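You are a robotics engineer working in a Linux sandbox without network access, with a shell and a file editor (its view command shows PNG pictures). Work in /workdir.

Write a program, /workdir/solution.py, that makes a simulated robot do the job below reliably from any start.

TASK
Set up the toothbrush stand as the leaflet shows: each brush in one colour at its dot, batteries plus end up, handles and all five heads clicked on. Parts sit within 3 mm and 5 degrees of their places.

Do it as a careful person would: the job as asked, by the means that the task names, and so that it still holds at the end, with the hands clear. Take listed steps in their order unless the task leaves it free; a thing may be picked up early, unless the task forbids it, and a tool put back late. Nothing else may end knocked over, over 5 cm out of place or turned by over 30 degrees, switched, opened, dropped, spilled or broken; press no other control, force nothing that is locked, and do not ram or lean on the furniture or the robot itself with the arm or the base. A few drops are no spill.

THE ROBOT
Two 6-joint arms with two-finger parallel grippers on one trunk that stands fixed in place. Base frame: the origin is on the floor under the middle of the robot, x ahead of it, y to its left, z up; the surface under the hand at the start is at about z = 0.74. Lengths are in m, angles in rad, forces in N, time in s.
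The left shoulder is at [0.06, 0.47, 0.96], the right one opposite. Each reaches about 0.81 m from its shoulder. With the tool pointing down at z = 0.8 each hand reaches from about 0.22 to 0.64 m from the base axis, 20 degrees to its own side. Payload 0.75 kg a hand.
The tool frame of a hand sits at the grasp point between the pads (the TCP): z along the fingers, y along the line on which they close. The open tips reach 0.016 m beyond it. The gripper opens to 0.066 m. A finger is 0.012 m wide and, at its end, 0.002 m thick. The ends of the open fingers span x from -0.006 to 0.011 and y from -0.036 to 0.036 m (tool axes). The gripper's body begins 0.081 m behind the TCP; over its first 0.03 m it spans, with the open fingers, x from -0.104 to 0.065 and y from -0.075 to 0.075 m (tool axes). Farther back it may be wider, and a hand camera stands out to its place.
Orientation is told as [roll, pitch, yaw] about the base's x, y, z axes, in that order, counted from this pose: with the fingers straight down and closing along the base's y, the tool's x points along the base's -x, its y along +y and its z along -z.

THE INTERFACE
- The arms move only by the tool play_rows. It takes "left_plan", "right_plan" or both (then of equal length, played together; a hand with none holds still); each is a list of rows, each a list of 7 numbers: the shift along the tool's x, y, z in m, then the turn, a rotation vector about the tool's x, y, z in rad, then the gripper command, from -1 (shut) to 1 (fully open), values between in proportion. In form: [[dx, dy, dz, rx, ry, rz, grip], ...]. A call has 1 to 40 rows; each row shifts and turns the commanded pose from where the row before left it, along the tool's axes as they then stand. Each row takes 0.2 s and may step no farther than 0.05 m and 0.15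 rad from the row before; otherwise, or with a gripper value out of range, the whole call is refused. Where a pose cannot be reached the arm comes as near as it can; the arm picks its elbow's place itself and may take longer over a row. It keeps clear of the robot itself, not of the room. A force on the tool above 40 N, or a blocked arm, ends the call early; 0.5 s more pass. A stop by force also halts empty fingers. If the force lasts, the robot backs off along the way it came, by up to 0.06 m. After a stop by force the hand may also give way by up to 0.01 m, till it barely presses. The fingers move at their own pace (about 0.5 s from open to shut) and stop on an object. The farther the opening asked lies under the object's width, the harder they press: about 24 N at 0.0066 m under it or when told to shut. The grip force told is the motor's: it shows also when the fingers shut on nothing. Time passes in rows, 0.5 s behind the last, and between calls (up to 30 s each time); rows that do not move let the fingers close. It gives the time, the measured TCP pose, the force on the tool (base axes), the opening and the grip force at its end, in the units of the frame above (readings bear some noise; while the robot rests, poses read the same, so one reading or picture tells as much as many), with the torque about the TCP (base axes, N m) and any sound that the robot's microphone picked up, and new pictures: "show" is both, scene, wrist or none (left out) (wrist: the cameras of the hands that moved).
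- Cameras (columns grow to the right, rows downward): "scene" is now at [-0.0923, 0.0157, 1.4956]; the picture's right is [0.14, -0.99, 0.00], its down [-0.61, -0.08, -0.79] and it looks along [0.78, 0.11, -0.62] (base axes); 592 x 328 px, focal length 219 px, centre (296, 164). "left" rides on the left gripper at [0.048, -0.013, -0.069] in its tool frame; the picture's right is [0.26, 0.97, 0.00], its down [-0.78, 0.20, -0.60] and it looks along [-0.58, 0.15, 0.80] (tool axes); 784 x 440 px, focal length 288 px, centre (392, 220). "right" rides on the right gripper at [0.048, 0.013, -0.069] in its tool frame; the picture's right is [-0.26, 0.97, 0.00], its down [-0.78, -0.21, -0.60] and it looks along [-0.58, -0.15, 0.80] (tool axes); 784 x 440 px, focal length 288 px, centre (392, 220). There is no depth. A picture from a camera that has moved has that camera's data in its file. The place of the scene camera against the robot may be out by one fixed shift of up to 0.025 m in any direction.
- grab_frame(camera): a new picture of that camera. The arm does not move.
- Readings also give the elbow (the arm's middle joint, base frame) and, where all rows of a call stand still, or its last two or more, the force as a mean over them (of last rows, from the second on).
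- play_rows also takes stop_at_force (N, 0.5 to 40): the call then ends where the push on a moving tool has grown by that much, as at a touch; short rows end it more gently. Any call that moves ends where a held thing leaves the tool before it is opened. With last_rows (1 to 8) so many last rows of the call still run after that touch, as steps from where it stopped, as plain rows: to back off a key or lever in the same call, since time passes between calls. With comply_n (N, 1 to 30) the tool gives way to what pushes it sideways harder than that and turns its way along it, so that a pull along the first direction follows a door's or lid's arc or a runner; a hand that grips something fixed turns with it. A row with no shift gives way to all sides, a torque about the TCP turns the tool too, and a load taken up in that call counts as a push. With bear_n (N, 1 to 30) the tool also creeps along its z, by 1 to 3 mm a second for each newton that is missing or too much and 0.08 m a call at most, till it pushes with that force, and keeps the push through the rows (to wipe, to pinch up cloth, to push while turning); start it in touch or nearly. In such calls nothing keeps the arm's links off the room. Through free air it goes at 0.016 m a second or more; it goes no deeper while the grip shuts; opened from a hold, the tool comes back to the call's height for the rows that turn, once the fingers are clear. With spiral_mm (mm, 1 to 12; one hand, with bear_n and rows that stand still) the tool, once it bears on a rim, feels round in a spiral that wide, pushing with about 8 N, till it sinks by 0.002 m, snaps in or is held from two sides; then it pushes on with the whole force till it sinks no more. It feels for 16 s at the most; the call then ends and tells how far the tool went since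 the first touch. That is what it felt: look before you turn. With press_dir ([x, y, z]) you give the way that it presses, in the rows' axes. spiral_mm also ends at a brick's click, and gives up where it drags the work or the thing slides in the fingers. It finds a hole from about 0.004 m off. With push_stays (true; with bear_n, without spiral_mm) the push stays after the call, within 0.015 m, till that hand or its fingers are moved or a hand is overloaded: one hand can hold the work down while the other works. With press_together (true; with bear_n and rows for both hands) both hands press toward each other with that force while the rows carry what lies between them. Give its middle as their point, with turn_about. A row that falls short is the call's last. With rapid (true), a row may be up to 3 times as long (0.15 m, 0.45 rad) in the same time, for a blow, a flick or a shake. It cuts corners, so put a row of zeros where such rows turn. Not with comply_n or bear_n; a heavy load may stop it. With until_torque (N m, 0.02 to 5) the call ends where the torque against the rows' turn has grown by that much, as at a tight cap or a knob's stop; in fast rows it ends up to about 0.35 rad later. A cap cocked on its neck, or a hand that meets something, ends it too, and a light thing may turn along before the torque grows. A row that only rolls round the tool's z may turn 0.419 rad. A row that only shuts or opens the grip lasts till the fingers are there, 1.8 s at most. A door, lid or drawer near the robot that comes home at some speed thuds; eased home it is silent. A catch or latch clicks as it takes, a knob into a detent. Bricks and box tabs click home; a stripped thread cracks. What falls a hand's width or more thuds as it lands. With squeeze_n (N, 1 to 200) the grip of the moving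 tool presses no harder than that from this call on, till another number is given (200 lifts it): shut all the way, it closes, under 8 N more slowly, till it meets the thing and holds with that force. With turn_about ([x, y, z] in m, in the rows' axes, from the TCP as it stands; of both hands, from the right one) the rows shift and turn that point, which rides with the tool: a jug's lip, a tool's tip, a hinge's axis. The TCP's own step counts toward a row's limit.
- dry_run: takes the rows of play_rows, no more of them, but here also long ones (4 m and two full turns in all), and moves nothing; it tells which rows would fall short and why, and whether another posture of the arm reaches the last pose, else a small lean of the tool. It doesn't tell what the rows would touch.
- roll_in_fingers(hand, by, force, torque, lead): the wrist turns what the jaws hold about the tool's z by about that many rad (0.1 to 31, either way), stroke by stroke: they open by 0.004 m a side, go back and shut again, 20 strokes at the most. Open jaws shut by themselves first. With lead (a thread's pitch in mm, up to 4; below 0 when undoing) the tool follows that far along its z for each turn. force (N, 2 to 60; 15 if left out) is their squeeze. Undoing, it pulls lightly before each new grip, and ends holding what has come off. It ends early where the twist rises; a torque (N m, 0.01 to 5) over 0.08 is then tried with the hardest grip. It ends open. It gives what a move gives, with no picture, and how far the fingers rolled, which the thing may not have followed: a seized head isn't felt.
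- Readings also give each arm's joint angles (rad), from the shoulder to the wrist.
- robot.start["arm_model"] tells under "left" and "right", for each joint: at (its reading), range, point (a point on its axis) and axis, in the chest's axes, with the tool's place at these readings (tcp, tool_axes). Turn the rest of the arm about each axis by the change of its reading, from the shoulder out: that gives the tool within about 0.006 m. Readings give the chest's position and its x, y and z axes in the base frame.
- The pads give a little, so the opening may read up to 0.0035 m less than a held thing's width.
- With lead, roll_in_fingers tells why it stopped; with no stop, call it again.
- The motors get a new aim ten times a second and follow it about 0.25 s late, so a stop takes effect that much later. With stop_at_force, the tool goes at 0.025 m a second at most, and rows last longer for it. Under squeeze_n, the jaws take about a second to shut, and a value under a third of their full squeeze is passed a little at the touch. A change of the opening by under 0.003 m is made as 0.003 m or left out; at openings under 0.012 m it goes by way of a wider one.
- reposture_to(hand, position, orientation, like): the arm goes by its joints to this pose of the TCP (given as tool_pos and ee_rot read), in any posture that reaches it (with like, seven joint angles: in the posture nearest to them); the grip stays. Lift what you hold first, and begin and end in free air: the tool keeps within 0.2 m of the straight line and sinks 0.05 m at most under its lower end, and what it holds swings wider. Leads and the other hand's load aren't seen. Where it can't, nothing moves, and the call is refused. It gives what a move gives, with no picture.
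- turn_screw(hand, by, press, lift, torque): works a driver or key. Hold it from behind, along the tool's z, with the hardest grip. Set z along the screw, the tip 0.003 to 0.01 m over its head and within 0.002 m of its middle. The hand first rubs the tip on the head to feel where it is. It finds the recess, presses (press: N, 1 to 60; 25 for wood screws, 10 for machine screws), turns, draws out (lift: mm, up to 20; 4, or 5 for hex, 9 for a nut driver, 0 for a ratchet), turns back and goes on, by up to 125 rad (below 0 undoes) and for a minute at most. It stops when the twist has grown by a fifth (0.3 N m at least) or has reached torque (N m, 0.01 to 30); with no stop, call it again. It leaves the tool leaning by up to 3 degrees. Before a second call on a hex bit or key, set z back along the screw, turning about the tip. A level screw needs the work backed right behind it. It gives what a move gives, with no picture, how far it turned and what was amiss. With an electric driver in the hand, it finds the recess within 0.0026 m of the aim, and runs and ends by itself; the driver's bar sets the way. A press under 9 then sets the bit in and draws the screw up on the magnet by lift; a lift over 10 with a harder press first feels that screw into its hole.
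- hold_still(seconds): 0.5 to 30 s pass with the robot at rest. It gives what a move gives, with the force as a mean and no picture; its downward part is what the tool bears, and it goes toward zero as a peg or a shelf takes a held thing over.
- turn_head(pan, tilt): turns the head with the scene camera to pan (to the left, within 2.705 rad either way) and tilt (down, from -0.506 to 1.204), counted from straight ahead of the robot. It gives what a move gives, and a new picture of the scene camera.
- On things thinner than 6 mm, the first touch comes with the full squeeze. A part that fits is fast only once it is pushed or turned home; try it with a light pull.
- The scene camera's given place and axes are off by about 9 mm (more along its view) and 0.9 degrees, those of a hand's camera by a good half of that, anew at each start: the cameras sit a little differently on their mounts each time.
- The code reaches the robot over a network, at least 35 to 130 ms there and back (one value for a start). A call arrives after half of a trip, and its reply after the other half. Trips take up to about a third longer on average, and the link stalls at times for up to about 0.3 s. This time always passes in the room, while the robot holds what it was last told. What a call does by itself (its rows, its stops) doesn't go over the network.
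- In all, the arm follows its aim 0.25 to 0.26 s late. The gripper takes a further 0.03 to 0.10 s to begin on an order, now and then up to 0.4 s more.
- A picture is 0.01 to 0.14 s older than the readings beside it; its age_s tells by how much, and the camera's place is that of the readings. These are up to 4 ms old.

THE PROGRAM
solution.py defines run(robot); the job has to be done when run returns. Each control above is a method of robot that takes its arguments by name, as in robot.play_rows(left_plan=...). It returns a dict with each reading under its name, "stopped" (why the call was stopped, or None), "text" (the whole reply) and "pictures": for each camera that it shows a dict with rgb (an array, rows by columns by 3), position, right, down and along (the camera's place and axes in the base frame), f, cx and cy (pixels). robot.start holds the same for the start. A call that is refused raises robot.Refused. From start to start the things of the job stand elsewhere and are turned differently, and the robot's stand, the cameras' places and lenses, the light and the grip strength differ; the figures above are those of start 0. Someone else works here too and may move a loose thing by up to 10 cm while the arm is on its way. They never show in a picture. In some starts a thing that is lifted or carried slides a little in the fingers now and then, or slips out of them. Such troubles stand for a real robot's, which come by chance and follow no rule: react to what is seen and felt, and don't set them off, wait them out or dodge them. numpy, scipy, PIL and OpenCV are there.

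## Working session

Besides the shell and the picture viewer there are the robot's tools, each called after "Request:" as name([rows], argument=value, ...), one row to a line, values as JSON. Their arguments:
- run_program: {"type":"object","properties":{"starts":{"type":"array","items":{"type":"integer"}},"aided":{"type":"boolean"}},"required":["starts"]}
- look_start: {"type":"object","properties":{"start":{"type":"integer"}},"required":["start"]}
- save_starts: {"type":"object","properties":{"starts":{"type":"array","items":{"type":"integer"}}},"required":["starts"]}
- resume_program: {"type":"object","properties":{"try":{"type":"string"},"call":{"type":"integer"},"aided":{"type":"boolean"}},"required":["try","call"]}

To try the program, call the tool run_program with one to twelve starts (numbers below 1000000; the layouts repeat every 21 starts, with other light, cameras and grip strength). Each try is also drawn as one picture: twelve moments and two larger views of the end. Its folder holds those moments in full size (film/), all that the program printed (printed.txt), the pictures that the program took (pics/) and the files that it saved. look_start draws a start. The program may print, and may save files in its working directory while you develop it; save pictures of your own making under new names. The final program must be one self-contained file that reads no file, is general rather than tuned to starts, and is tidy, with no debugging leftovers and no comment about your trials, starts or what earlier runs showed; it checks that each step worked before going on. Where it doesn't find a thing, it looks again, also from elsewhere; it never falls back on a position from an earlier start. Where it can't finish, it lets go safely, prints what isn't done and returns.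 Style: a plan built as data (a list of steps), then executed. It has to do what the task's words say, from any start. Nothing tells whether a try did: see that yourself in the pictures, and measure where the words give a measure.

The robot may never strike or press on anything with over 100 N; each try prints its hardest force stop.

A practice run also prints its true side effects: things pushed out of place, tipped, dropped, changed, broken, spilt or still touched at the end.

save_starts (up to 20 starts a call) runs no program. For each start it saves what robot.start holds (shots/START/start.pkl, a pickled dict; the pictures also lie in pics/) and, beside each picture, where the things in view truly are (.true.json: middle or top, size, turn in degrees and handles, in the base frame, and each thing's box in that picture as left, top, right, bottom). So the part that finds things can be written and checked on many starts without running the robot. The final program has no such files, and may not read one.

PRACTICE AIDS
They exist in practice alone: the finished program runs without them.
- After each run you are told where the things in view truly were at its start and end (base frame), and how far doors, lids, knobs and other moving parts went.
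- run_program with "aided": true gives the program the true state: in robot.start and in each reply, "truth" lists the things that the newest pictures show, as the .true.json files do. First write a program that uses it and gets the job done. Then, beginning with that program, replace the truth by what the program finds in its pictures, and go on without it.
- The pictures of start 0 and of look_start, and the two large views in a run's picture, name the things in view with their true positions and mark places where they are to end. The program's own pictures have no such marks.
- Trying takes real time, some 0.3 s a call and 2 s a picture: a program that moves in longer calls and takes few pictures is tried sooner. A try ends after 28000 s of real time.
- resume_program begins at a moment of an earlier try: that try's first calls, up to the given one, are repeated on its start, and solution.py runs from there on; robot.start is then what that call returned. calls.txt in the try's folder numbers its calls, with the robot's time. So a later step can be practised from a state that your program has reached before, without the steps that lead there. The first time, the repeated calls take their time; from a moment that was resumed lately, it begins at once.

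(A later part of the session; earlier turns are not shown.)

```bash
cd /workdir; cat src/75_plan.py src/80_work.py
```

```text
# ----------------------------------------------------------------- the plan

@dataclass
class Step:
    """One part onto its base (the stand, or the last part of a kind in that socket).

    Heights are in mm: z is that of the part's foot on the base; it has to come
    from higher by depth, and its fit is close over the last entry of that.
    """
    kind: str
    socket: str
    base: str
    z: float
    depth: float
    entry: float
    clicks: bool = False
    y: float = 0

    @property
    def seat(self):
        x = SOCKET_X[self.socket] if self.base == "stand" else 0
        return level(x * MM, self.y * MM, self.z * MM)


PLAN = [*(Step("case", colour, "stand", 10, 17, 17) for colour in COLOURS),
        *(Step("battery", colour, "case", 8, 36, 36) for colour in COLOURS),
        *(Step("handle", colour, "case", 36, 22, 8, clicks=True) for colour in COLOURS),
        *(Step("ring", colour, "handle", 82, 26, 7) for colour in COLOURS),
        *(Step("head", colour, "handle", 90, 18, 18, clicks=True) for colour in COLOURS),
        *(Step("head", "hood", "stand", 22, 16.5, 16.5, clicks=True, y=y) for y in (PEG_Y, -PEG_Y)),
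        Step("hood", "hood", "stand", 22, 72, 5),
        Step("tube", "tube", "stand", 16, 11, 11),
        Step("cup", "cup", "stand", 20, 7, 7)]


def finished(stand):
    """Each step's part as it will stand in the end."""
    parts, tops, result = kit(), {}, []
    for step in PLAN:
        part = next(part for part in parts if part.kind == step.kind and part.pose is None)
        part.pose = tops.get((step.base, step.socket), stand.pose) @ step.seat
        tops[step.kind, step.socket] = part.pose
        result.append(part)
    return result


# ------------------------------------------------------------ handling parts

HOVER = 4 * MM
LEAD = 2.5 * MM
STALLED = 4.5 * MM
# Offsets of the aim, in mm along the tool's x and y, for one try after another.
AIMS = [(0, 0)] * 4 + [(1, 0), (-1, 0), (0, 1), (0, -1)]
# The parts that the other hand's camera watches going in, even at the first try.
SPOTTED = ("ring", "head", "tube", "cup")
# The parts whose turn about their axis hardly shows from close by.
FACED = ("handle", "head", "tube")


class Lost(Trouble):
    """A thing is not where the map has it."""

    def __init__(self, thing, where):
        super().__init__(f"the {thing.name} is not where it was")
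        self.thing, self.where = thing, where


def steadied(prior, pose, axis, spread):
    """A prior that also holds the turn about one of a pose's axes to a spread (degrees)."""
    return prior + np.outer(*[np.r_[0, 0, 0, pose[:3, axis]] / (spread * DEG)] * 2)


def straightened(pose, point):
    """The pose set upright about one of its own points."""
    straight = level(0, 0, 0, yaw_of(pose))
    return shifted(straight, carry(pose, point) - carry(straight, point))


def guesses(pose, spread, way):
    """Poses and reaches (pixels) to start fits from, for a doubt (mm) mostly along a way."""
    return [(pose, 4), (pose, 2 * spread + 3), (pose, 4 * spread + 4),
            *((shifted(pose, unit(way) * sign * spread * MM), spread + 4) for sign in (-1, 1))]


def swung(pose, point, rotation):
    """The pose turned about a point, by a rotation vector."""
    return frame(point, turn(rotation)) @ shifted(pose, -point)


def in_the_fingers(part, tool, looseness=1):
    """The prior for a part that is pinched, and so turns about the pinch."""
    lever = np.eye(6)
    lever[:3, 3:] = np.cross(np.eye(3), part.pose[:3, 3] - carry(tool, PINCH)).T
    tilts = (2.5, 4, 2.5) if part.kind == "head" else (1.2, 4, 1.5)
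    prior = lever.T @ doubt((2, 1, 2.5), tilts, tool) @ lever / looseness ** 2
    return steadied(prior, part.pose, 2, 0.1) if part.kind in FACED else prior


def height_over(hand, home):
    return hand.tool[2, 3] - home[2, 3]


def misplacement(hand, home):
    """The step that takes the held part to where a tool pose would have it."""
    return step_between(hand.tool @ hand.hold, home @ hand.hold)


class Fitter:
    """The skills of one pick and one placement."""

    def __init__(self, place, eyes):
        self.place, self.eyes = place, eyes
        self.base = self.seat = self.spotter = None

    def sight(self, part, view, spread, facing=False):
        """Puts a part on the map where a close view shows it."""
        place, board = self.place, part.carrier
        twist = 0.1 if (board or part.kind in FACED) and not facing else 6
        if board and spread > 1.5:
            found = track(board, view, doubt(spread, (0.4, 0.4, 2)),
                          guesses(board.pose, spread, view.eye - part.middle),
                          place.things(board), place.riders(board))
            NOTE("board", board, view, found, step_between(board.pose, found.pose))
            if found.match < 0.4:
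                raise Lost(board, board.middle)
            place.put(board, straightened(found.pose, part.seat[:3, 3]))
            spread = 1.2
        prior = doubt(spread, (0.7, 0.7, twist) if part.upright else 4)
        found = track(part, view, prior, guesses(part.pose, spread, view.eye - part.middle),
                      place.things(part))
        NOTE("pre", part, view, found, step_between(part.pose, found.pose))
        if found.merit(part) < 0.33 or found.count < 15:
            raise Lost(part, part.middle)
        pose = found.pose
        if part.kind in ROUND:
            pose = pose @ level(0, 0, 0, yaw_of(invert(pose) @ part.pose))
        part.pose = straightened(pose, part.shape.middle) if part.upright else pose

    def face(self, part):
        """Looks at a handle's button or the tube's crimp, to be sure how it is turned."""
        place, front, options = self.place, -part.pose[:3, 1], []
        height, ways = (0.055, [front]) if part.kind == "handle" else (0.09, [Z + front, Z - front])
        point = carry(part.pose, Z * height)
        for hand in place.hands:
            for tool in place.viewpoints(hand, point, (0.16, 0.19, 0.23), TABLE + 0.09,
                                         tilts=range(0, 49, 12)):
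                eye = (tool @ hand.mount)[:3, 3]
                angle = min(angle_between(eye - point, way) for way in ways)
                if angle < 65 * DEG and not hidden(point + AROUND, eye, place.things(part)).any():
                    options.append((angle + 3 * length(eye - point) + 0.3 * hand.parked, hand, tool))
        if options:
            view = place.look_from(*min(options, key=lambda option: option[0])[1:])
            self.sight(part, view, 6, facing=True)
            if part.kind == "tube":
                self.eyes.read_tube(part, [view])
                print(" inks", part.inks)

    def roomy(self, width, tool, part):
        """The jaws' opening for going round a part: wide, as far as its neighbours allow."""
        tools = np.array([tool @ frame(-Z * back) for back in (0, 0.015, 0.03)])
        openings = np.minimum(width + 2 * JAW_MARGIN + np.array([8, 4, 0]) * MM, FULL_OPEN)
        return next((opening for opening in openings if self.place.clearance(
            tools, gripper_balls(opening), self.place.things(part)).min() > 5 * MM), openings[-1])

    def reach_for(self, part, move):
        """Brings the open fingers round a part, steering by camera."""
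        place, hand = self.place, move.hand
        back = frame(-Z * stand_off(part, move.grasp))
        hand.jaw = FULL_OPEN
        place.travel(hand, part.pose @ move.grasp @ back @ frame(-Z * 0.01))
        for spread in (6, 2, 2):
            tool, expected = part.pose @ move.grasp, part.middle
            hand.settle(tool @ back, tool[:3, 2], 1.5 * MM, tries=2)
            self.sight(part, hand.look(), spread)
            if length(part.middle - expected) < 4 * MM:
                break
        tool = part.pose @ move.grasp
        hand.set_jaw(self.roomy(move.width, tool, part))
        hand.slide(tool @ frame(-Z * 0.008), 0.008)
        hand.learn(0.7)
        for tolerance in (1.6, 2, 2.5, 3):
            hand.slide(part.pose @ move.grasp, SLOW)
            hand.learn(0.7)
            self.sight(part, hand.look(), 1.5)
            miss = localise(hand.tool, (part.pose @ move.grasp)[:3, 3])
            print(" at", miss / MM)
            if np.all(np.abs(miss) < np.array([1, 1.25, 1]) * tolerance * MM):
                return
        raise Trouble(f"the fingers did not get round the {part.name}")

    def pick(self, part, move):
        hand = move.hand
        self.reach_for(part, move)
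        hold, before = invert(hand.tool) @ part.pose, hand.tool
        hand.set_jaw(0, SQUEEZE.get(part.kind, 200))
        print(" grip", (step_between(before, hand.tool) * 1e3).round(1), round(hand.opening / MM, 1), hand.reply[hand.side + "_finger_force"])
        if not 0.5 * move.width < hand.opening < move.width + 5 * MM:
            hand.set_jaw(move.width + 2 * JAW_MARGIN)
            raise Trouble(f"the fingers missed the {part.name}")
        hand.load, hand.width, hand.match, hand.drift = part, hand.opening, 0.55, np.eye(4)
        if move.grip.askew:
            skew = wrap(yaw_of(move.grasp) - np.pi / 2, np.pi)
            hold = swung(hold, PINCH, skew * hold[:3, 2])
        hand.grip = hand.hold = shifted(hold, -Y * carry(hold, Z * move.grip.height * MM)[1])
        part.carrier = part.seat = None
        hand.slide(shifted(hand.goal, Z * 0.02), SLOW)
        print(" lift", hand.reply[hand.side + "_wrist_force"], step_between(hand.goal, hand.tool)[:3] / MM)
        hand.slide(shifted(hand.goal, Z * 0.02))
        view = hand.look()
        if self.see_load(hand, view, 5).match < 0.2:
            raise Trouble(f"the {part.name} is held badly")
        if part.kind == "head":
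            self.see_tufts(hand, view, 16, 0.8)

    @staticmethod
    def feel_load(hand):
        if hand.opening < 0.3 * hand.width:
            part, hand.load = hand.load, None
            part.pose = None
            raise Lost(part, carry(hand.tool, PINCH))

    def around(self, hand, *without):
        """The things on the map, as a hand's last view of the stand puts them."""
        return [thing.at(hand.drift @ thing.pose) for thing in self.place.things(*without)]

    def see_load(self, hand, view, spread):
        """Fits the held part, which tells how it lies in the fingers."""
        self.feel_load(hand)
        part, pose = hand.load.at(view.tool @ hand.grip), view.tool @ hand.hold
        others, pinch = self.around(hand), carry(view.tool, PINCH)
        found = track(part, view, in_the_fingers(part, view.tool), guesses(pose, spread, Z), others)
        NOTE("held", part, view, found, step_between(hand.hold, invert(view.tool) @ found.pose))
        for angles in ((0, 12, 24), (36, 48, 60, 75, 90)):
            if found.match > 0.8 * hand.match:
                break
            axes = [view.tool[:3, 1], *[pose[:3, 2]] * (part.kind in ("hood", "head"))]
            slips = [swung(pose, pinch, axis * sign * angle * DEG)
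                     for axis in axes for angle in angles for sign in (-1, 1) if angle]
            slips += [shifted(pose, pose[:3, 2] * shift * MM)
                      for shift in (-14, -7, 0, 7) if 0 in angles]
            slipped = max((fit(part.at(slip), [view], in_the_fingers(part.at(slip), view.tool, 2.5),
                               10, others) for slip in slips), key=lambda one: one.agreed.sum())
            NOTE("slip", part, view, slipped, step_between(hand.hold, invert(view.tool) @ slipped.pose))
            if (slipped.match > max(found.match + 0.12, 0.7 * hand.match)
                    and slipped.count > 0.6 * found.count):
                found, hand.grip = slipped, invert(view.tool) @ slipped.pose
        if found.match > 0.25:
            hand.hold = invert(view.tool) @ found.pose
            hand.match = (hand.match + found.match) / 2
        return found

    @staticmethod
    def see_tufts(hand, view, swing, gain):
        """Tells from the tufts of a held head how it is turned, within a swing (degrees)."""
        head = replace(hand.load, shape=TUFTED_HEAD, pose=view.tool @ hand.hold)
        trials = [head.at(head.pose @ level(0, 0, 0, yaw * DEG))
                  for yaw in range(-swing, swing + 1, 4)]
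        found = max((fit(trial, [view], doubt(1, (1.5, 1.5, 10), trial.pose), 3, credit=0.3)
                     for trial in trials), key=lambda one: one.sharpness)
        print(" tufts", round(yaw_of(invert(head.pose) @ found.pose) / DEG, 1), round(found.sharpness, 2), found.count)
        twist = level(0, 0, 0, gain * yaw_of(invert(head.pose) @ found.pose))
        hand.grip, hand.hold = hand.grip @ twist, hand.hold @ twist

    def see_stand(self, view, spread, more=()):
        """Notes by how much a view shows the stand off the map."""
        stand, hand = self.place.stand, view.hand
        found = track(stand, view, doubt(2, 0.15), guesses(hand.drift @ stand.pose, spread, Z),
                      [*self.around(hand, stand), *more])
        NOTE("stand", stand, view, found, step_between(stand.pose, found.pose))
        if found.match < 0.4 and found.count > 40:
            raise Lost(stand, stand.middle)
        hand.drift = found.pose @ invert(stand.pose)

    def see_seated(self, view, part, spread, more=()):
        """Fits a part on the stand, in a view for which the stand's drift is known."""
        trial = part.at(view.hand.drift @ part.pose)
        found = track(trial, view, doubt(spread, (0.7, 0.7, 0.1)),
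                      guesses(trial.pose, max(spread), Z), [*self.around(view.hand, part), *more])
        NOTE("base", part, view, found, step_between(trial.pose, found.pose))
        return found

    def see_seat(self, view, spread, held):
        """The pose that the held part is to get, as a view shows it."""
        self.see_stand(view, spread, [held])
        if self.base is self.place.stand:
            return view.hand.drift @ self.base.pose @ self.seat
        return self.see_seated(view, self.base, (1, 1, 0.4), [held]).pose @ self.seat

    def post_spotter(self, hand, point):
        """Sends the free hand to where its camera sees a point from another side."""
        place, other = self.place, self.place.partner(hand)
        tools = place.viewpoints(other, point, (0.17, 0.2, 0.24, 0.29), TABLE + 0.06,
                                 tilts=range(24, 61, 12))
        rays = (tools @ other.mount)[:, :3, 3] - point
        crossing = length(np.cross(unit(rays), unit((hand.tool @ hand.mount)[:3, 3] - point)))
        costs = 3 * length(rays) - crossing + 0.5 * ramp(unit(rays)[:, 2], 0.6, 0.85)
        things = place.things(self.base, place.stand)
        for number in np.argsort(costs)[:60]:
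            if (crossing[number] > 0.5 and not hidden(point + AROUND, point + rays[number], things).any()
                    and place.elbow_room(other, np.vstack(place.route(other, tools[number]))) > 0.055):
                other.jaw, other.drift, self.spotter = FULL_OPEN, np.eye(4), other
                place.move(other, tools[number])
                other.play([other.command] * 2)
                print(" spotter", rays[number] * 1e3, round(crossing[number], 2))
                return

    def cross_check(self, hand, view, found, target, spread):
        """Mends the held part's place along the camera's line of sight, by the other camera."""
        side, held = self.spotter.look(), hand.load.at(view.tool @ hand.hold)
        across = self.spotter.drift @ invert(hand.drift)
        side.hide_gripper(across @ view.tool, view.opening)
        across = self.see_seat(side, spread, held.at(across @ held.pose)) @ invert(target)
        sight = unit(view.eye - held.pose[:3, 3])
        noise = np.linalg.inv(doubt(0.3, 0.7)) + np.outer(*[np.r_[2 * MM * sight, 0, 0, 0]] * 2)
        prior = loosened(found.information + in_the_fingers(held, view.tool), noise)
        held = held.at(across @ held.pose)
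        seen = track(held, side, prior, guesses(held.pose, 2.5, sight), self.around(self.spotter))
        NOTE("side", held, side, seen, step_between(held.pose, seen.pose))
        if seen.match > 0.4 and seen.count > 8:
            hand.grip = hand.hold = invert(across @ view.tool) @ seen.pose

    def aim(self, hand, spread):
        """Looks, and gives the tool's pose that has the held part in its seat."""
        view = hand.look()
        found = self.see_load(hand, view, spread)
        if hand.load.kind == "head":
            self.see_tufts(hand, view, 4, 0.4)
        target = self.see_seat(view, spread, hand.load.at(view.tool @ hand.hold))
        if self.spotter:
            self.cross_check(hand, view, found, target, max(spread, 3))
        held = hand.load.at(view.tool @ hand.hold)
        if held.kind in ROUND:
            target = target @ level(0, 0, 0, yaw_of(invert(target) @ held.pose))
        miss = step_between(held.pose, target)
        print(" miss", (miss[:3] / MM).round(2), (miss[3:] / DEG).round(1))
        home = target @ invert(hand.hold)
        if hand.arm.leeway(home) < -0.06:
            raise Trouble(f"the {held.name} has slid too far in the fingers")
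        return home

    @staticmethod
    def lower(hand, home, height, stride):
        """Goes down a tool pose's upright line to a height, or till it stalls."""
        while hand.goal[2, 3] > home[2, 3] + height + 0.1 * MM:
            next_height = max(height, hand.goal[2, 3] - home[2, 3] - stride)
            hand.slide(shifted(home, Z * next_height), CREEP)
            behind = hand.tool[2, 3] - hand.goal[2, 3]
            print(f"   {next_height / MM:.0f}:{(hand.tool[2, 3] - home[2, 3]) / MM:.1f}({hand.reply[hand.side + '_wrist_force'][2]:.0f})", ((hand.tool - home)[:2, 3] / MM).round(1), end="")
            if behind > STALLED:
                return False
            if behind < 0.5 * STALLED and stride > 0.004:
                hand.learn(0.5)
        return True

    def line_up(self, hand, home, height, offset):
        """Holds the part at a height over its seat, till a look shows it in line."""
        for number in range(4):
            hand.settle(shifted(home, Z * height + offset), tolerance=0.6 * MM, tries=4)
            home = self.aim(hand, 2)
            miss = misplacement(hand, shifted(home, offset))
            if length(miss[:2]) < (0.7 + 0.2 * number) * MM and length(miss[3:]) < 1.5 * DEG:
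                break
        return home

    @staticmethod
    def press(hand, home, floor, force, strongest):
        """Feeds the part down its line, harder whenever it sticks.

        Ends at a click, at the floor or past the strongest force; true in the first two cases.
        """
        while "snap" not in hand.sounds and (height := height_over(hand, home)) > floor:
            if force > strongest or length((hand.tool - home)[:2, 3]) > 8 * MM:
                return False
            try:
                hand.push(shifted(home, Z * (height - LEAD)), -Z * force)
            except Stopped as stop:
                print(stop)
                return "snap" in hand.sounds
            print(f"   {force}N:{height_over(hand, home) / MM:.1f}({hand.reply[hand.side + '_wrist_force'][2]:.0f})", ((hand.tool - home)[:2, 3] / MM).round(1), round(yaw_of(hand.tool @ invert(home)) / DEG, 1), hand.sounds, end="")
            force += (2 if force < 8 else 4) * (height - height_over(hand, home) < MM)
        return True

    def enter(self, hand, home, step, offset):
        """Takes the lined-up part gently into the mouth of its fit.

        Gives the tool's home as last seen, and whether the part went in.
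        """
        depth, entry = step.depth * MM, step.entry * MM
        if depth > entry:
            if not self.lower(hand, shifted(home, offset), entry + HOVER,
                              max(0.005, (depth - entry) / 4)):
                return home, False
            home = self.aim(hand, 1.5)
        hand.sounds, inside = "", entry - max(4 * MM, entry / 6)
        self.lower(hand, shifted(home, offset), inside - MM, 0.004)
        print()
        home = self.aim(hand, 1.5)
        miss = misplacement(hand, home)
        print(" ENTRY", step.kind, (miss[:2] / MM).round(1), round((height_over(hand, home) - entry) / MM, 1))
        if height_over(hand, home) > inside + 1.5 * MM and length(miss[:2]) > 1.5 * MM:
            return home, False
        if height_over(hand, home) > inside:
            if not self.press(hand, home, inside, 0, 8 if step.clicks else 4):
                return home, False
        return home, length(miss[:2]) < 4 * MM

    def drive_home(self, hand, home, step):
        """Pushes the part all the way into its seat; gives its home and whether it got there."""
        for strongest in (8, 12, 20):
            if step.clicks:
                self.press(hand, home, -5 * MM, 2, 32)
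            elif self.press(hand, home, 2 * MM, 0, strongest):
                self.press(hand, home, -4 * MM, 4, 4)
            print()
            hand.relax()
            home = self.aim(hand, 2)
            miss = misplacement(hand, home)
            if length(miss[:2]) > 3 * MM or length(miss[3:5]) > 6 * DEG:
                break
            if "snap" in hand.sounds if step.clicks else miss[2] > -2 * MM:
                return home, True
            print("NOT HOME")
            if -miss[2] > max(0.7 * step.entry * MM, 8 * MM):
                break
        return home, "snap" in hand.sounds and step.clicks

    def square_up(self, hand, home):
        """Turns a seated part about its axis till it faces the front."""
        for _ in range(3):
            yaw = misplacement(hand, home)[5]
            if hand.load.kind in ROUND or abs(yaw) < 1.3 * DEG:
                return
            hand.slide(swung(hand.tool, (hand.tool @ hand.hold)[:3, 3], Z * yaw), CREEP)
            home = self.aim(hand, 1.5)

    def insert(self, hand, base, step, goal):
        """Steers the held part into its seat, trying again where it jams.

        False if it is in, but would not click.
        """
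        self.base, self.seat, self.spotter = base, invert(base.pose) @ goal, None
        home, hand.drift, hover = goal @ invert(hand.hold), np.eye(4), step.depth * MM + HOVER
        self.place.travel(hand, shifted(home, Z * (hover + 0.02)))
        hand.settle(shifted(home, Z * (hover + 0.008)), tolerance=3 * MM, tries=2)
        home = self.aim(hand, 5)
        for number, (x, y) in enumerate(AIMS):
            if number == (step.kind not in SPOTTED):
                self.post_spotter(hand, carry(goal, Z * step.entry * MM))
                home = self.aim(hand, 5)
            offset = home[:3, :2] @ [x, y] * [MM, MM, 0]
            home, done = self.enter(hand, self.line_up(hand, home, hover, offset), step, offset)
            if done:
                home, done = self.drive_home(hand, home, step)
                if done or (step.clicks and length(misplacement(hand, home)[:3]) < 4 * MM):
                    self.square_up(hand, home)
                    return done
            print("AGAIN")
            hand.relax()
            hand.slide(shifted(hand.goal, Z * max(hover - height_over(hand, home), HOVER)), SLOW)
            home = self.aim(hand, 2)
        raise Trouble(f"the {hand.load.name} did not go in")

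    def set_down(self, hand, goal):
        """Lowers the held part till the table bears it, and lets go."""
        self.place.travel(hand, shifted(goal @ invert(hand.hold), Z * 0.025))
        self.see_load(hand, hand.look(), 4)
        home, part = goal @ invert(hand.hold), hand.load
        hand.settle(shifted(home, Z * 0.008), tolerance=2 * MM)
        self.lower(hand, home, -0.015, 0.002)
        print()
        hand.relax()
        self.release(hand)
        if part.upright:
            part.pose = level(*part.pose[:3, 3], yaw_of(part.pose))

    @staticmethod
    def release(hand):
        part, back = hand.load, frame(-Z * stand_off(hand.load, invert(hand.hold)))
        part.pose, hand.load = hand.tool @ hand.hold, None
        hand.set_jaw(hand.width + 2 * JAW_MARGIN)
        hand.slide(hand.goal @ back, 0.008)

    def sits(self, part, view):
        """Tells whether a view shows a part in its seat."""
        self.see_stand(view, 2)
        found = self.see_seated(view, part, (2, 2, 2))
        miss = part.at(found.pose).middle - carry(view.hand.drift, part.middle)
        print(" sits", part.name, round(found.match, 2), round(found.merit(part), 2), miss / MM)
        return found.merit(part) > 0.35 and length(miss) < 3 * MM

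    def stayed(self, hand, part):
        """Tells whether a part stayed in its seat when the fingers left it."""
        if self.sits(part, hand.look()):
            return True
        print("DOUBT")
        tools = self.place.viewpoints(hand, part.middle, (0.18, 0.22))
        return any(self.sits(part, self.place.look_from(hand, tool))
                   for tool in tools[::len(tools) // 3 + 1])

    def pull_stand(self, hand, grasp, wall, poses):
        """Pinches a wall of the stand and pulls it through some poses."""
        place, width = self.place, wall[3] * MM
        hand.jaw, hand.drift = width + 2 * WALL_MARGIN, np.eye(4)
        place.travel(hand, shifted(poses[0] @ grasp, Z * 0.03))
        hand.settle(shifted(poses[0] @ grasp, Z * 0.02), tries=1)
        self.see_stand(hand.look(), 5)
        tool = hand.drift @ poses[0] @ grasp
        hand.settle(shifted(tool, Z * 0.012))
        if self.lower(hand, tool, 0, 0.004):
            hand.set_jaw(0)
        print(" pinch", hand.opening, (hand.tool - tool)[:3, 3] * 1e3)
        if abs(hand.opening - width) > 0.005:
            raise Trouble("the fingers missed the stand")
        offset = tool[:3, 3] - (poses[0] @ grasp)[:3, 3]
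        try:
            hand.haul([hand.arm.joints(shifted(pose @ grasp, offset)) for pose in poses[1:]])
            print(" dragged", hand.opening, step_between(hand.goal, hand.tool) * 1e3, hand.reply[hand.side + "_wrist_force"])
        finally:
            hand.relax()
            end = hand.tool @ invert(grasp)
            place.put(place.stand, level(*end[:2, 3], TABLE, yaw_of(end)))
            hand.set_jaw(width + WALL_MARGIN)
            hand.slide(shifted(hand.goal, Z * 0.04), 0.008)
```

```bash
cd /workdir; cat src/78_slide.py src/90_job.py
```

```text
# --------------------------------------------------------- sliding the stand

# Walls of the stand that the jaws can pinch: x, y, the tool's azimuth, width
# and how deep the fingertips go (mm and degrees).
WALLS = [(-128, 0, 90, 32, 8), (-17.5, 0, 90, 31, 8), (181.4, 0, 90, 18, 6),
         (146, 34.6, 0, 16.5, 6), (146, -34.6, 0, 16.5, 6)]
WALL_MARGIN = 8 * MM
FRICTION_RADIUS = 0.14
STRIDE = 0.02
STROKE_COST = 0.25


@dataclass
class Drag:
    """Strokes that slide the stand, each as (wall, its poses on the way)."""
    cost: float
    end: np.ndarray
    strokes: list
    swept: frozenset


def levels(places):
    """Poses on the table for rows of (x, y, yaw)."""
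    poses = np.zeros((*places.shape[:-1], 4, 4)) + np.eye(4)
    cos, sin = np.cos(places[..., 2]), np.sin(places[..., 2])
    poses[..., :2, :2] = np.stack([cos, -sin, sin, cos], -1).reshape(*cos.shape, 2, 2)
    poses[..., :2, 3], poses[..., 2, 3] = places[..., :2], TABLE
    return poses


def wall_grasps(wall):
    x, y, azimuth, _, depth = wall
    return np.array([tool_pose(np.array([x, y, STAND_TOP - depth + 2.5 * np.sin(tilt * DEG)]) * MM,
                               (azimuth + flip) * DEG, tilt * DEG) @ frame(-FINGERTIP)
                     for tilt in (12, 0, 24) for flip in (0, 180)])


class Slider:
    """Finds where the stand has to be for the hands to do all steps, and a way there."""

    def __init__(self, place):
        self.place, self.rated = place, {}
        self.grasps = {part.kind: Grasps(place, part) for part in kit()}

    def stretch(self, pose):
        """A quick measure of how far the arms have to reach with the stand in a pose."""
        far = {name: [length(carry(pose, X * x * MM)[:2] - hand.arm.shoulder[:2])
                      for hand in self.place.hands] for name, x in SOCKET_X.items()}
        over = [min(far["tube"]) - 0.58, min(far["cup"]) - 0.62, min(far["hood"]) - 0.58,
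                *(far[colour][0] - 0.68 for colour in COLOURS),
                *(far[colour][1] - 0.69 for colour in COLOURS)]
        return 12 * np.maximum(over, 0).sum()

    def trouble(self, pose):
        """What the steps would cost beyond the usual with the stand in a pose."""
        stand = self.place.stand.at(pose)
        parts, total = finished(stand), 0
        fixtures = [stand, *(thing for thing in self.place.things() if thing.kind == "leaflet")]
        for number in (18, 17, 19, 16, 12, 14, 0, 2, 6, 8, 9, 11):
            part = parts[number]
            costs = self.grasps[part.kind].costs(part.pose, fixtures + parts[:number], True)
            costs = costs.reshape(2, -1).min(1)
            sources = [other.middle for other in self.place.things() if other.kind == part.kind]
            nearer = int(np.mean(sources, axis=0)[1] < 0.1) if sources else 0
            total += max(0, min(costs[nearer], costs.min() + RELAY.get(part.kind, 0.2)) - 0.6)
            if total > 9:
                break
        return total

    def strokes(self, drag):
        """The drags that are one straight pull on one wall longer."""
        things = self.place.things(self.place.stand)
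        outlines = [carry(thing.pose, thing.shape.skin[thing.shape.skin[:, 2] < 0.05][::4]
                          if thing.upright else thing.shape.skin[::4]) for thing in things]
        ways = np.array([turn(Z * angle * DEG)[:2, 0] for angle in range(0, 360, 15)])
        for wall in WALLS:
            places, path = np.tile(drag.end, (len(ways), 1)), []
            for _ in range(9):
                path.append(places)
                arm = levels(places)[:, :2, :2] @ np.array(wall[:2]) * MM
                spin = ((arm[:, 0] * ways[:, 1] - arm[:, 1] * ways[:, 0])
                        / (FRICTION_RADIUS ** 2 + (arm ** 2).sum(1)))
                places = places + STRIDE * np.c_[ways - spin[:, None] * arm[:, ::-1] * [-1, 1], spin]
            path = np.stack(path, 1)
            poses = levels(path)
            tools = poses[:, :, None] @ wall_grasps(wall)
            reached = np.array([hand.arm.leeway(tools.reshape(-1, 4, 4)).reshape(tools.shape[:3])
                                for hand in self.place.hands]) > 0.15
            fine = np.logical_and.accumulate(reached, axis=2)
            fine = fine.any((0, 3)) & (path[..., 0] - 0.19 * np.abs(np.cos(path[..., 2])) > 0.2)
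            fine &= path[..., 0] > 0.35
            hits = []
            for thing, outline in zip(things, outlines):
                local = (outline[:, :2] - path[:, :, None, :2]) @ poses[:, :, :2, :2]
                gaps = length(np.maximum(np.abs(local) - STAND.high[:2], 0)).min(-1)
                hits.append(np.logical_or.accumulate(gaps < np.minimum(gaps[:, :1] - MM, 0.016), 1))
                if thing.kind in ("board", "leaflet"):
                    fine &= ~hits[-1]
            for way, count in zip(*np.nonzero(np.logical_and.accumulate(fine, axis=1))):
                swept = drag.swept | {thing for thing, hit in zip(things, hits) if hit[way, count]}
                if count > 1:
                    yield Drag(drag.cost + STROKE_COST + 0.04 * count + 0.4 * len(swept - drag.swept),
                               path[way, count], [*drag.strokes, (wall, poses[way, :count + 1])],
                               swept)

    def hold(self, stroke, things):
        """The hand and grasp that clear the things best during a stroke, with the gap."""
        wall, poses = stroke
        best, balls = (-1, None, None), gripper_balls(wall[3] * MM + 2 * WALL_MARGIN)
        for hand, grasp in itertools.product(self.place.hands, wall_grasps(wall)):
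            tools = poses @ grasp
            if hand.arm.leeway(tools).min() > 0.15:
                tools = np.array([*tools, *shifted(tools[[0, -1]], Z * 0.04)])
                gap = min(self.place.clearance(tools, balls, things, table=False).min(), 0.02)
                if gap > best[0]:
                    best = (gap, hand, grasp)
        return best

    def plan(self, gain):
        """The best drag of up to three strokes; none unless it is better by some gain."""
        stand = self.place.stand
        start = Drag(0, np.r_[stand.pose[:2, 3], yaw_of(stand.pose)], [], frozenset())
        cells, fresh = {None: start}, [start]
        best, rated = (self.trouble(stand.pose) - gain, start), 0

        def promise(drag):
            return drag.cost + self.stretch(levels(drag.end))

        for _ in range(3):
            grown, fresh = {}, [drag for drag in fresh if drag.cost + STROKE_COST < best[0]]
            for drag in (longer for drag in fresh for longer in self.strokes(drag)):
                cell = tuple(np.round(drag.end / (0.03, 0.03, 10 * DEG)))
                if cell not in cells or drag.cost < cells[cell].cost:
                    cells[cell] = grown[cell] = drag
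            fresh = sorted(grown.values(), key=promise)[:120:3]
        for drag in sorted(cells.values(), key=promise):
            if drag.cost >= best[0]:
                continue
            fixed = [thing for thing in self.place.things(stand) if thing not in drag.swept]
            if all(self.hold(stroke, fixed)[0] > 0.008 for stroke in drag.strokes):
                best = min(best, (drag.cost + self.trouble(levels(drag.end)), drag),
                           key=lambda choice: choice[0])
                rated += 1
                if rated > (25 if best[0] < 6 else 80):
                    break
        self.cost = best[0]
        return best[1]


# ------------------------------------------------------------------- the job

class Job:
    """Carries out the plan."""

    def __init__(self, robot):
        self.place = Workplace(robot)
        self.eyes = Eyes(self.place)
        self.fitter = Fitter(self.place, self.eyes)
        self.tops, self.lost, self.undone, self.strokes = {}, [], [], 0
        self.chance = np.random.default_rng(0)
        self.faults = (Trouble, ValueError, robot.Refused)

    def spots(self, part, avoid=()):
        """Poses on free parts of the table where a part can wait."""
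        place, ground = self.place, self.eyes.table(0.02)
        points = ground.at(TABLE)[ground.open & self.eyes.on_table(ground)]
        things = [*place.things(part), *avoid]
        room = np.min([length(points[:, :2] - thing.middle[:2]) - thing.shape.high[:2].max()
                       if thing in place.parts and thing.upright
                       else thing.distance(points + Z * 0.005) for thing in things], axis=0)
        reach = np.array([length(points[:, :2] - hand.arm.shoulder[:2]) for hand in place.hands])
        spots, room = [], room - part.shape.high[:2].max()
        for away in (reach.max(0), *np.maximum(np.abs(reach - 0.42), 0.08)):
            merit = np.where(room > 0.025, np.minimum(room, 0.1) - away, -np.inf)
            for _ in range(3):
                if merit.max() > -np.inf:
                    spots.append(level(*points[merit.argmax()]))
                    merit[length(points - spots[-1][:3, 3]) < 0.08] = -np.inf
        return spots

    def carry_out(self, part, move):
        """Makes a move that ends on the table."""
        self.fitter.pick(part, move)
        turned = 0 if part.kind in ROUND or not move.grip.askew else yaw_of(move.grasp @ move.hand.hold)
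        self.fitter.set_down(move.hand, move.goal @ level(0, 0, 0, turned))

    def way_aside(self, part, avoid):
        """The move that puts a part out of the way, clear of some places."""
        grasps, things = Grasps(self.place, part), self.place.things(part)
        starts = grasps.costs(part.pose, things)
        move = min((grasps.join(starts, grasps.costs(spot, things), spot, range(len(AZIMUTHS)))
                    for spot in self.spots(part, avoid)), key=lambda move: move.cost)
        if move.cost == np.inf:
            raise DeadEnd(f"the {part.name} cannot be moved out of the way")
        return move

    def in_the_way(self, part):
        """The loose parts that are worth moving to get at one."""
        grasps, things = Grasps(self.place, part), self.place.things(part)
        near = [other for other in things if other in self.place.parts and not other.seated
                and length(other.middle - part.middle) < 0.2]
        return min((group for size in range(3) for group in itertools.combinations(near, size)),
                   key=lambda group: 2 * len(group) + grasps.costs(
                       part.pose, [thing for thing in things if thing not in group]).min())

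    def choose(self, parts, goal):
        """The part to move next and its moves: one of these parts, or one in their way."""
        for relay in (False, True):
            plans = [(part, Grasps(self.place, part).plan(goal, self.spots(part) if relay else []))
                     for part in parts]
            part, moves = min(plans, key=lambda plan: sum(move.cost for move in plan[1]))
            if moves[0].cost < 4 and not relay:
                return part, moves
        if moves[0].cost > 4:
            for other in self.in_the_way(part):
                return other, [self.way_aside(other, [other.at(part.pose), other.at(other.pose)])]
        if sum(move.cost for move in moves) == np.inf:
            raise DeadEnd(f"no way to bring the {part.name} to its place")
        return part, moves

    def put_down(self, hand):
        """Sets whatever a hand holds on a free spot: upright if it can, else as it is held."""
        place, part = self.place, hand.load
        held = frame(rotation=(hand.tool @ hand.hold)[:3, :3])
        held = shifted(held, -Z * carry(held, part.shape.skin)[:, 2].min())
        for rest in (np.eye(4), held):
            goals = np.array([spot @ level(0, 0, 0, azimuth) @ rest
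                              for spot in self.spots(part) for azimuth in AZIMUTHS])
            tools = shifted(goals @ invert(hand.hold), Z * HOVER)
            gaps = place.clearance(tools, gripper_balls(hand.width + 2 * JAW_MARGIN), place.things())
            merit = np.where(gaps > 0, np.minimum(hand.arm.leeway(tools), 0.3 + gaps), 0)
            if merit.max() > 0.03:
                break
        self.fitter.set_down(hand, goals[(merit + self.chance.uniform(0, 0.01, len(merit))).argmax()])

    def free_hands(self):
        """After trouble: backs the hands out, puts down what they hold and parks them."""
        for hand in sorted(self.place.hands, key=lambda hand: hand.parked):
            if not hand.parked:
                hand.relax()
                hand.slide(shifted(hand.goal, Z * 0.04 if hand.load else -0.04 * hand.goal[:3, 2]),
                           0.006)
                if hand.load:
                    self.fitter.feel_load(hand)
                    self.put_down(hand)
                self.place.park(hand)
        return True

    def keep_at(self, action, *arguments):
        """Does something, tidying up and trying again when it goes wrong."""
        failures = []
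        while len(failures) < 6:
            try:
                if failures or any(hand.load for hand in self.place.hands):
                    self.free_hands()
                while self.lost:
                    self.eyes.search(self.lost[-1].thing, self.lost.pop().where)
                while not action(*arguments):
                    pass
                return
            except self.faults as trouble:
                print("TROUBLE", repr(trouble), len(self.place.robot.calls))
                failures.append(trouble)
                if isinstance(trouble, DeadEnd):
                    break
                if isinstance(trouble, Lost):
                    self.lost.append(trouble)
        raise failures[-1]

    def slide_stand(self):
        """Makes one stroke of sliding the stand; true if none is needed."""
        place, slider = self.place, Slider(self.place)
        drag = slider.plan(0.3 + 0.25 * self.strokes)
        print("drag", round(slider.cost, 1), drag.end / [1, 1, DEG], [(s[0][:2], len(s[1])) for s in drag.strokes], [t.name for t in drag.swept])
        self.strokes += 1
        if not drag.strokes or self.strokes > 8:
            return True
        lane = [place.stand.at(pose) for _, poses in drag.strokes for pose in poses]
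        for part in drag.swept:
            self.carry_out(part, self.way_aside(part, lane))
        _, hand, grasp = slider.hold(drag.strokes[0], place.things(place.stand))
        self.lost.append(Lost(place.stand, None))
        self.fitter.pull_stand(hand, grasp, *drag.strokes[0])
        self.eyes.search(self.lost.pop().thing, None)
        print(" found", place.stand.pose[:2, 3], yaw_of(place.stand.pose) / DEG)
        return False

    def do(self, step):
        """Brings a step's part one move nearer to its seat; true once it sits there."""
        place, fitter = self.place, self.fitter
        base = place.stand if step.base == "stand" else self.tops.get((step.base, step.socket))
        if base is None:
            raise DeadEnd(f"its {step.base} is not in place")
        goal = base.pose @ step.seat
        parts = [part for part in place.parts if part.kind == step.kind and not part.seated
                 and (part.colour not in COLOURS or part.colour == step.socket)]
        if all(part.pose is None for part in parts):
            self.eyes.search(parts[0], None)
        parts = [part for part in parts if part.pose is not None]
        if step.kind in ("handle", "tube"):
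            fitter.face(parts[0])
        part, moves = self.choose(parts, goal)
        print("STEP", step.kind, step.socket, part.name, [(m.hand.side, round(float(m.cost), 1), round(np.degrees(np.arccos(-m.grasp[2, 2]))), round(m.width / MM)) for m in moves], CLOCK())
        move = moves[0]
        if len(moves) > 1 or part not in parts:
            self.carry_out(part, move)
            return False
        fitter.pick(part, move)
        if not fitter.insert(move.hand, base, step, move.goal):
            self.undone.append(f"the {part.name} at the {step.socket} socket did not click")
        fitter.release(move.hand)
        place.seat(part, goal)
        if not fitter.stayed(move.hand, part):
            if self.eyes.finds(part, part.middle):
                return False
            place.seat(part, goal)
            self.undone.append(f"the {part.name} was not seen in its place")
        self.tops[step.kind, step.socket] = part
        TRUTH(move.hand, part, place.stand)
        return True

    def get_bearings(self):
        """Calibrates the arms and maps the table."""
        place = self.place
        for hand in place.hands:
            place.park(hand, directly=True)
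        self.eyes.first_glance()
        print(self.eyes.survey(self.eyes.calibrate(), place.fixtures + place.parts), [p.name for p in place.parts if p.pose is None or not p.upright])

    def attempt(self, name, action, *arguments):
        """Keeps at something; notes it as not done if it fails for good."""
        try:
            self.keep_at(action, *arguments)
        except self.faults as trouble:
            self.undone.append(f"{name}: {trouble}")

    def run(self):
        self.get_bearings()
        self.attempt("sliding the stand", self.slide_stand)
        for step in PLAN:
            SAVE(self, step)
            self.attempt(f"{step.kind} at the {step.socket} socket", self.do, step)
        self.attempt("clearing the hands", self.free_hands)


def run(robot):
    job = Job(robot)
    try:
        job.run()
    except job.faults as trouble:
        job.undone.append(f"the rest of the job: {trouble}")
    for line in job.undone:
        print("Not done:", line)
```

```bash
cd /workdir; ls runs | tail -10; ls runs/028*26* | head; cat tools/s.sh; cat tools/t12.py; cat tools/t20.py; grep -n "^def \|^class " tools/dbg.py; for d in runs/028*; do echo $d; grep -n "STEP tube\|STEP cup" $d/printed.txt; done
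```

```text
026_start35
027_start0
028_start1
028_start10
028_start18
028_start26
028_start3
028_start30
028_start35
028_start7
calls.txt
film
film.png
log.pkl
pics
printed.txt
solution.py
#!/bin/sh
for d in /workdir/runs/$1_*; do echo "== $d"; grep -E "${2:-STEP|TRUE|TROUBLE|AGAIN|drag |DOUBT|NOT H|ENTRY|Not done|END|CAPPED|Error|rror:}" $d/printed.txt | sed 's/stand \[.*//; s/  */ /g' | cut -c1-150; done
from dbg import *
import sys
r,N=noted(sys.argv[1],[int(a) for a in sys.argv[2:] if a!='-z']);box=(152,40,632,400) if '-z' not in sys.argv else (272,110,512,350)
sheet([label(draw(N[j][0],refit(*N[j]),box=box,size=(530,530)),str(j)) for j in [int(a) for a in sys.argv[2:] if a!='-z']])
from dbg import *
import sys
r=Replay(sys.argv[1]);lo,hi=map(int,sys.argv[2:4]);step=int(sys.argv[4]) if len(sys.argv)>4 else 1
I=[(i,x) for c,l,x,i in r.shots if lo<=i<=hi][::step][:8]
sheet([label(cv2.resize(list(x['pictures'].values())[0]['rgb'][0:400,152:632,::-1][::-1,::-1].copy(),None,fx=.83,fy=.83),str(i)) for i,x in I])
8:def told(d): return frame(d['position'],Rotation.from_matrix(np.array([d['right'],d['down'],d['along']]).T).as_matrix())
9:def load17(n,run='010_start17'):
12:def draw(v,fits,sc=3,box=None,pad=20,flip=True,gain=190,size=None):
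29:def label(im,t,y=12):
31:def sheet(ims,out='a',W=1600):
40:class Lazy(dict):
45:class Replay:
62:def recal(r,n=20):
66:def report(w,r,first=True):
75:def cached(run,n=24):
83:def hsb(rgb):
87:def truething(w,t):
91:class Stub:
94:def truths(s):
99:def world(s):
114:def topview(w,S=290,txt=''):
123:def describe(m):
126:def noted(run,only=None):
134:def refit(v,L,reach=3):return [fit(t,[v],doubt(1e-3,1e-3),reach,[u for _,u in L]) for _,t in L]
runs/028_start1
1019:STEP tube tube tube [('right', 1.3, 32, 28), ('left', 1.3, 40, 28)] call 1088 t2020 cpu153
1030:STEP tube tube tube [('left', 1.3, 40, 28)] call 1119 t2080 cpu154
1121:STEP tube tube tube [('left', 1.9, 48, 28)] call 1216 t2250 cpu166
1369:STEP tube tube tube [('left', 1.3, 40, 28)] call 1433 t2608 cpu193
1419:STEP tube tube tube [('left', 2.0, 48, 28)] call 1494 t2719 cpu201
1483:STEP tube tube tube [('left', 1.9, 48, 28)] call 1565 t2837 cpu211
runs/028_start10
runs/028_start18
973:STEP tube tube tube [('right', 0.6, 8, 10)] call 1074 t1981 cpu149
1020:STEP cup cup cup [('right', 0.6, 32, 56)] call 1118 t2058 cpu155
runs/028_start26
944:STEP tube tube tube [('right', 0.0, 16, 10), ('left', 1.1, 32, 28)] call 1049 t1930 cpu160
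956:STEP tube tube tube [('left', 1.1, 32, 28)] call 1082 t1992 cpu161
1073:STEP tube tube tube [('left', 1.1, 32, 28)] call 1234 t2270 cpu176
1302:STEP tube tube tube [('left', 1.1, 32, 28)] call 1453 t2642 cpu202
1363:STEP cup cup cup [('right', 0.0, 16, 56)] call 1511 t2752 cpu209
runs/028_start3
964:STEP tube tube tube [('right', 0.3, 32, 10), ('left', 1.1, 32, 28)] call 1036 t1913 cpu149
978:STEP tube tube tube [('left', 1.0, 32, 28)] call 1070 t1980 cpu151
1038:STEP tube tube tube [('left', 0.7, 24, 28)] call 1143 t2120 cpu160
1121:STEP cup cup cup [('right', 0.1, 16, 56)] call 1219 t2245 cpu169
runs/028_start30
837:STEP tube tube tube [('right', 0.1, 24, 10), ('left', 0.2, 16, 10)] call 989 t1836 cpu151
851:STEP tube tube tube [('left', 0.2, 16, 10)] call 1022 t1893 cpu152
runs/028_start35
1077:STEP tube tube tube [('left', 0.0, 16, 10)] call 1166 t2279 cpu168
1207:STEP cup cup cup [('right', 0.1, 24, 56)] call 1276 t2488 cpu183
runs/028_start7
1031:STEP tube tube tube [('right', 1.1, 32, 28), ('left', 1.6, 16, 28)] call 1130 t2150 cpu184
1042:STEP tube tube tube [('left', 1.5, 16, 28)] call 1161 t2211 cpu185
1055:STEP tube tube tube [('left', 1.4, 16, 28)] call 1184 t2253 cpu186
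1068:STEP tube tube tube [('left', 1.4, 16, 28)] call 1205 t2291 cpu188
1082:STEP tube tube tube [('left', 1.4, 16, 28)] call 1229 t2334 cpu189
1096:STEP tube tube tube [('left', 1.4, 16, 28)] call 1252 t2375 cpu191
1110:STEP tube tube tube [('left', 1.3, 16, 28)] call 1276 t2419 cpu192
1122:STEP cup cup cup [('right', 2.5, 40, 56)] call 1290 t2442 cpu193
```

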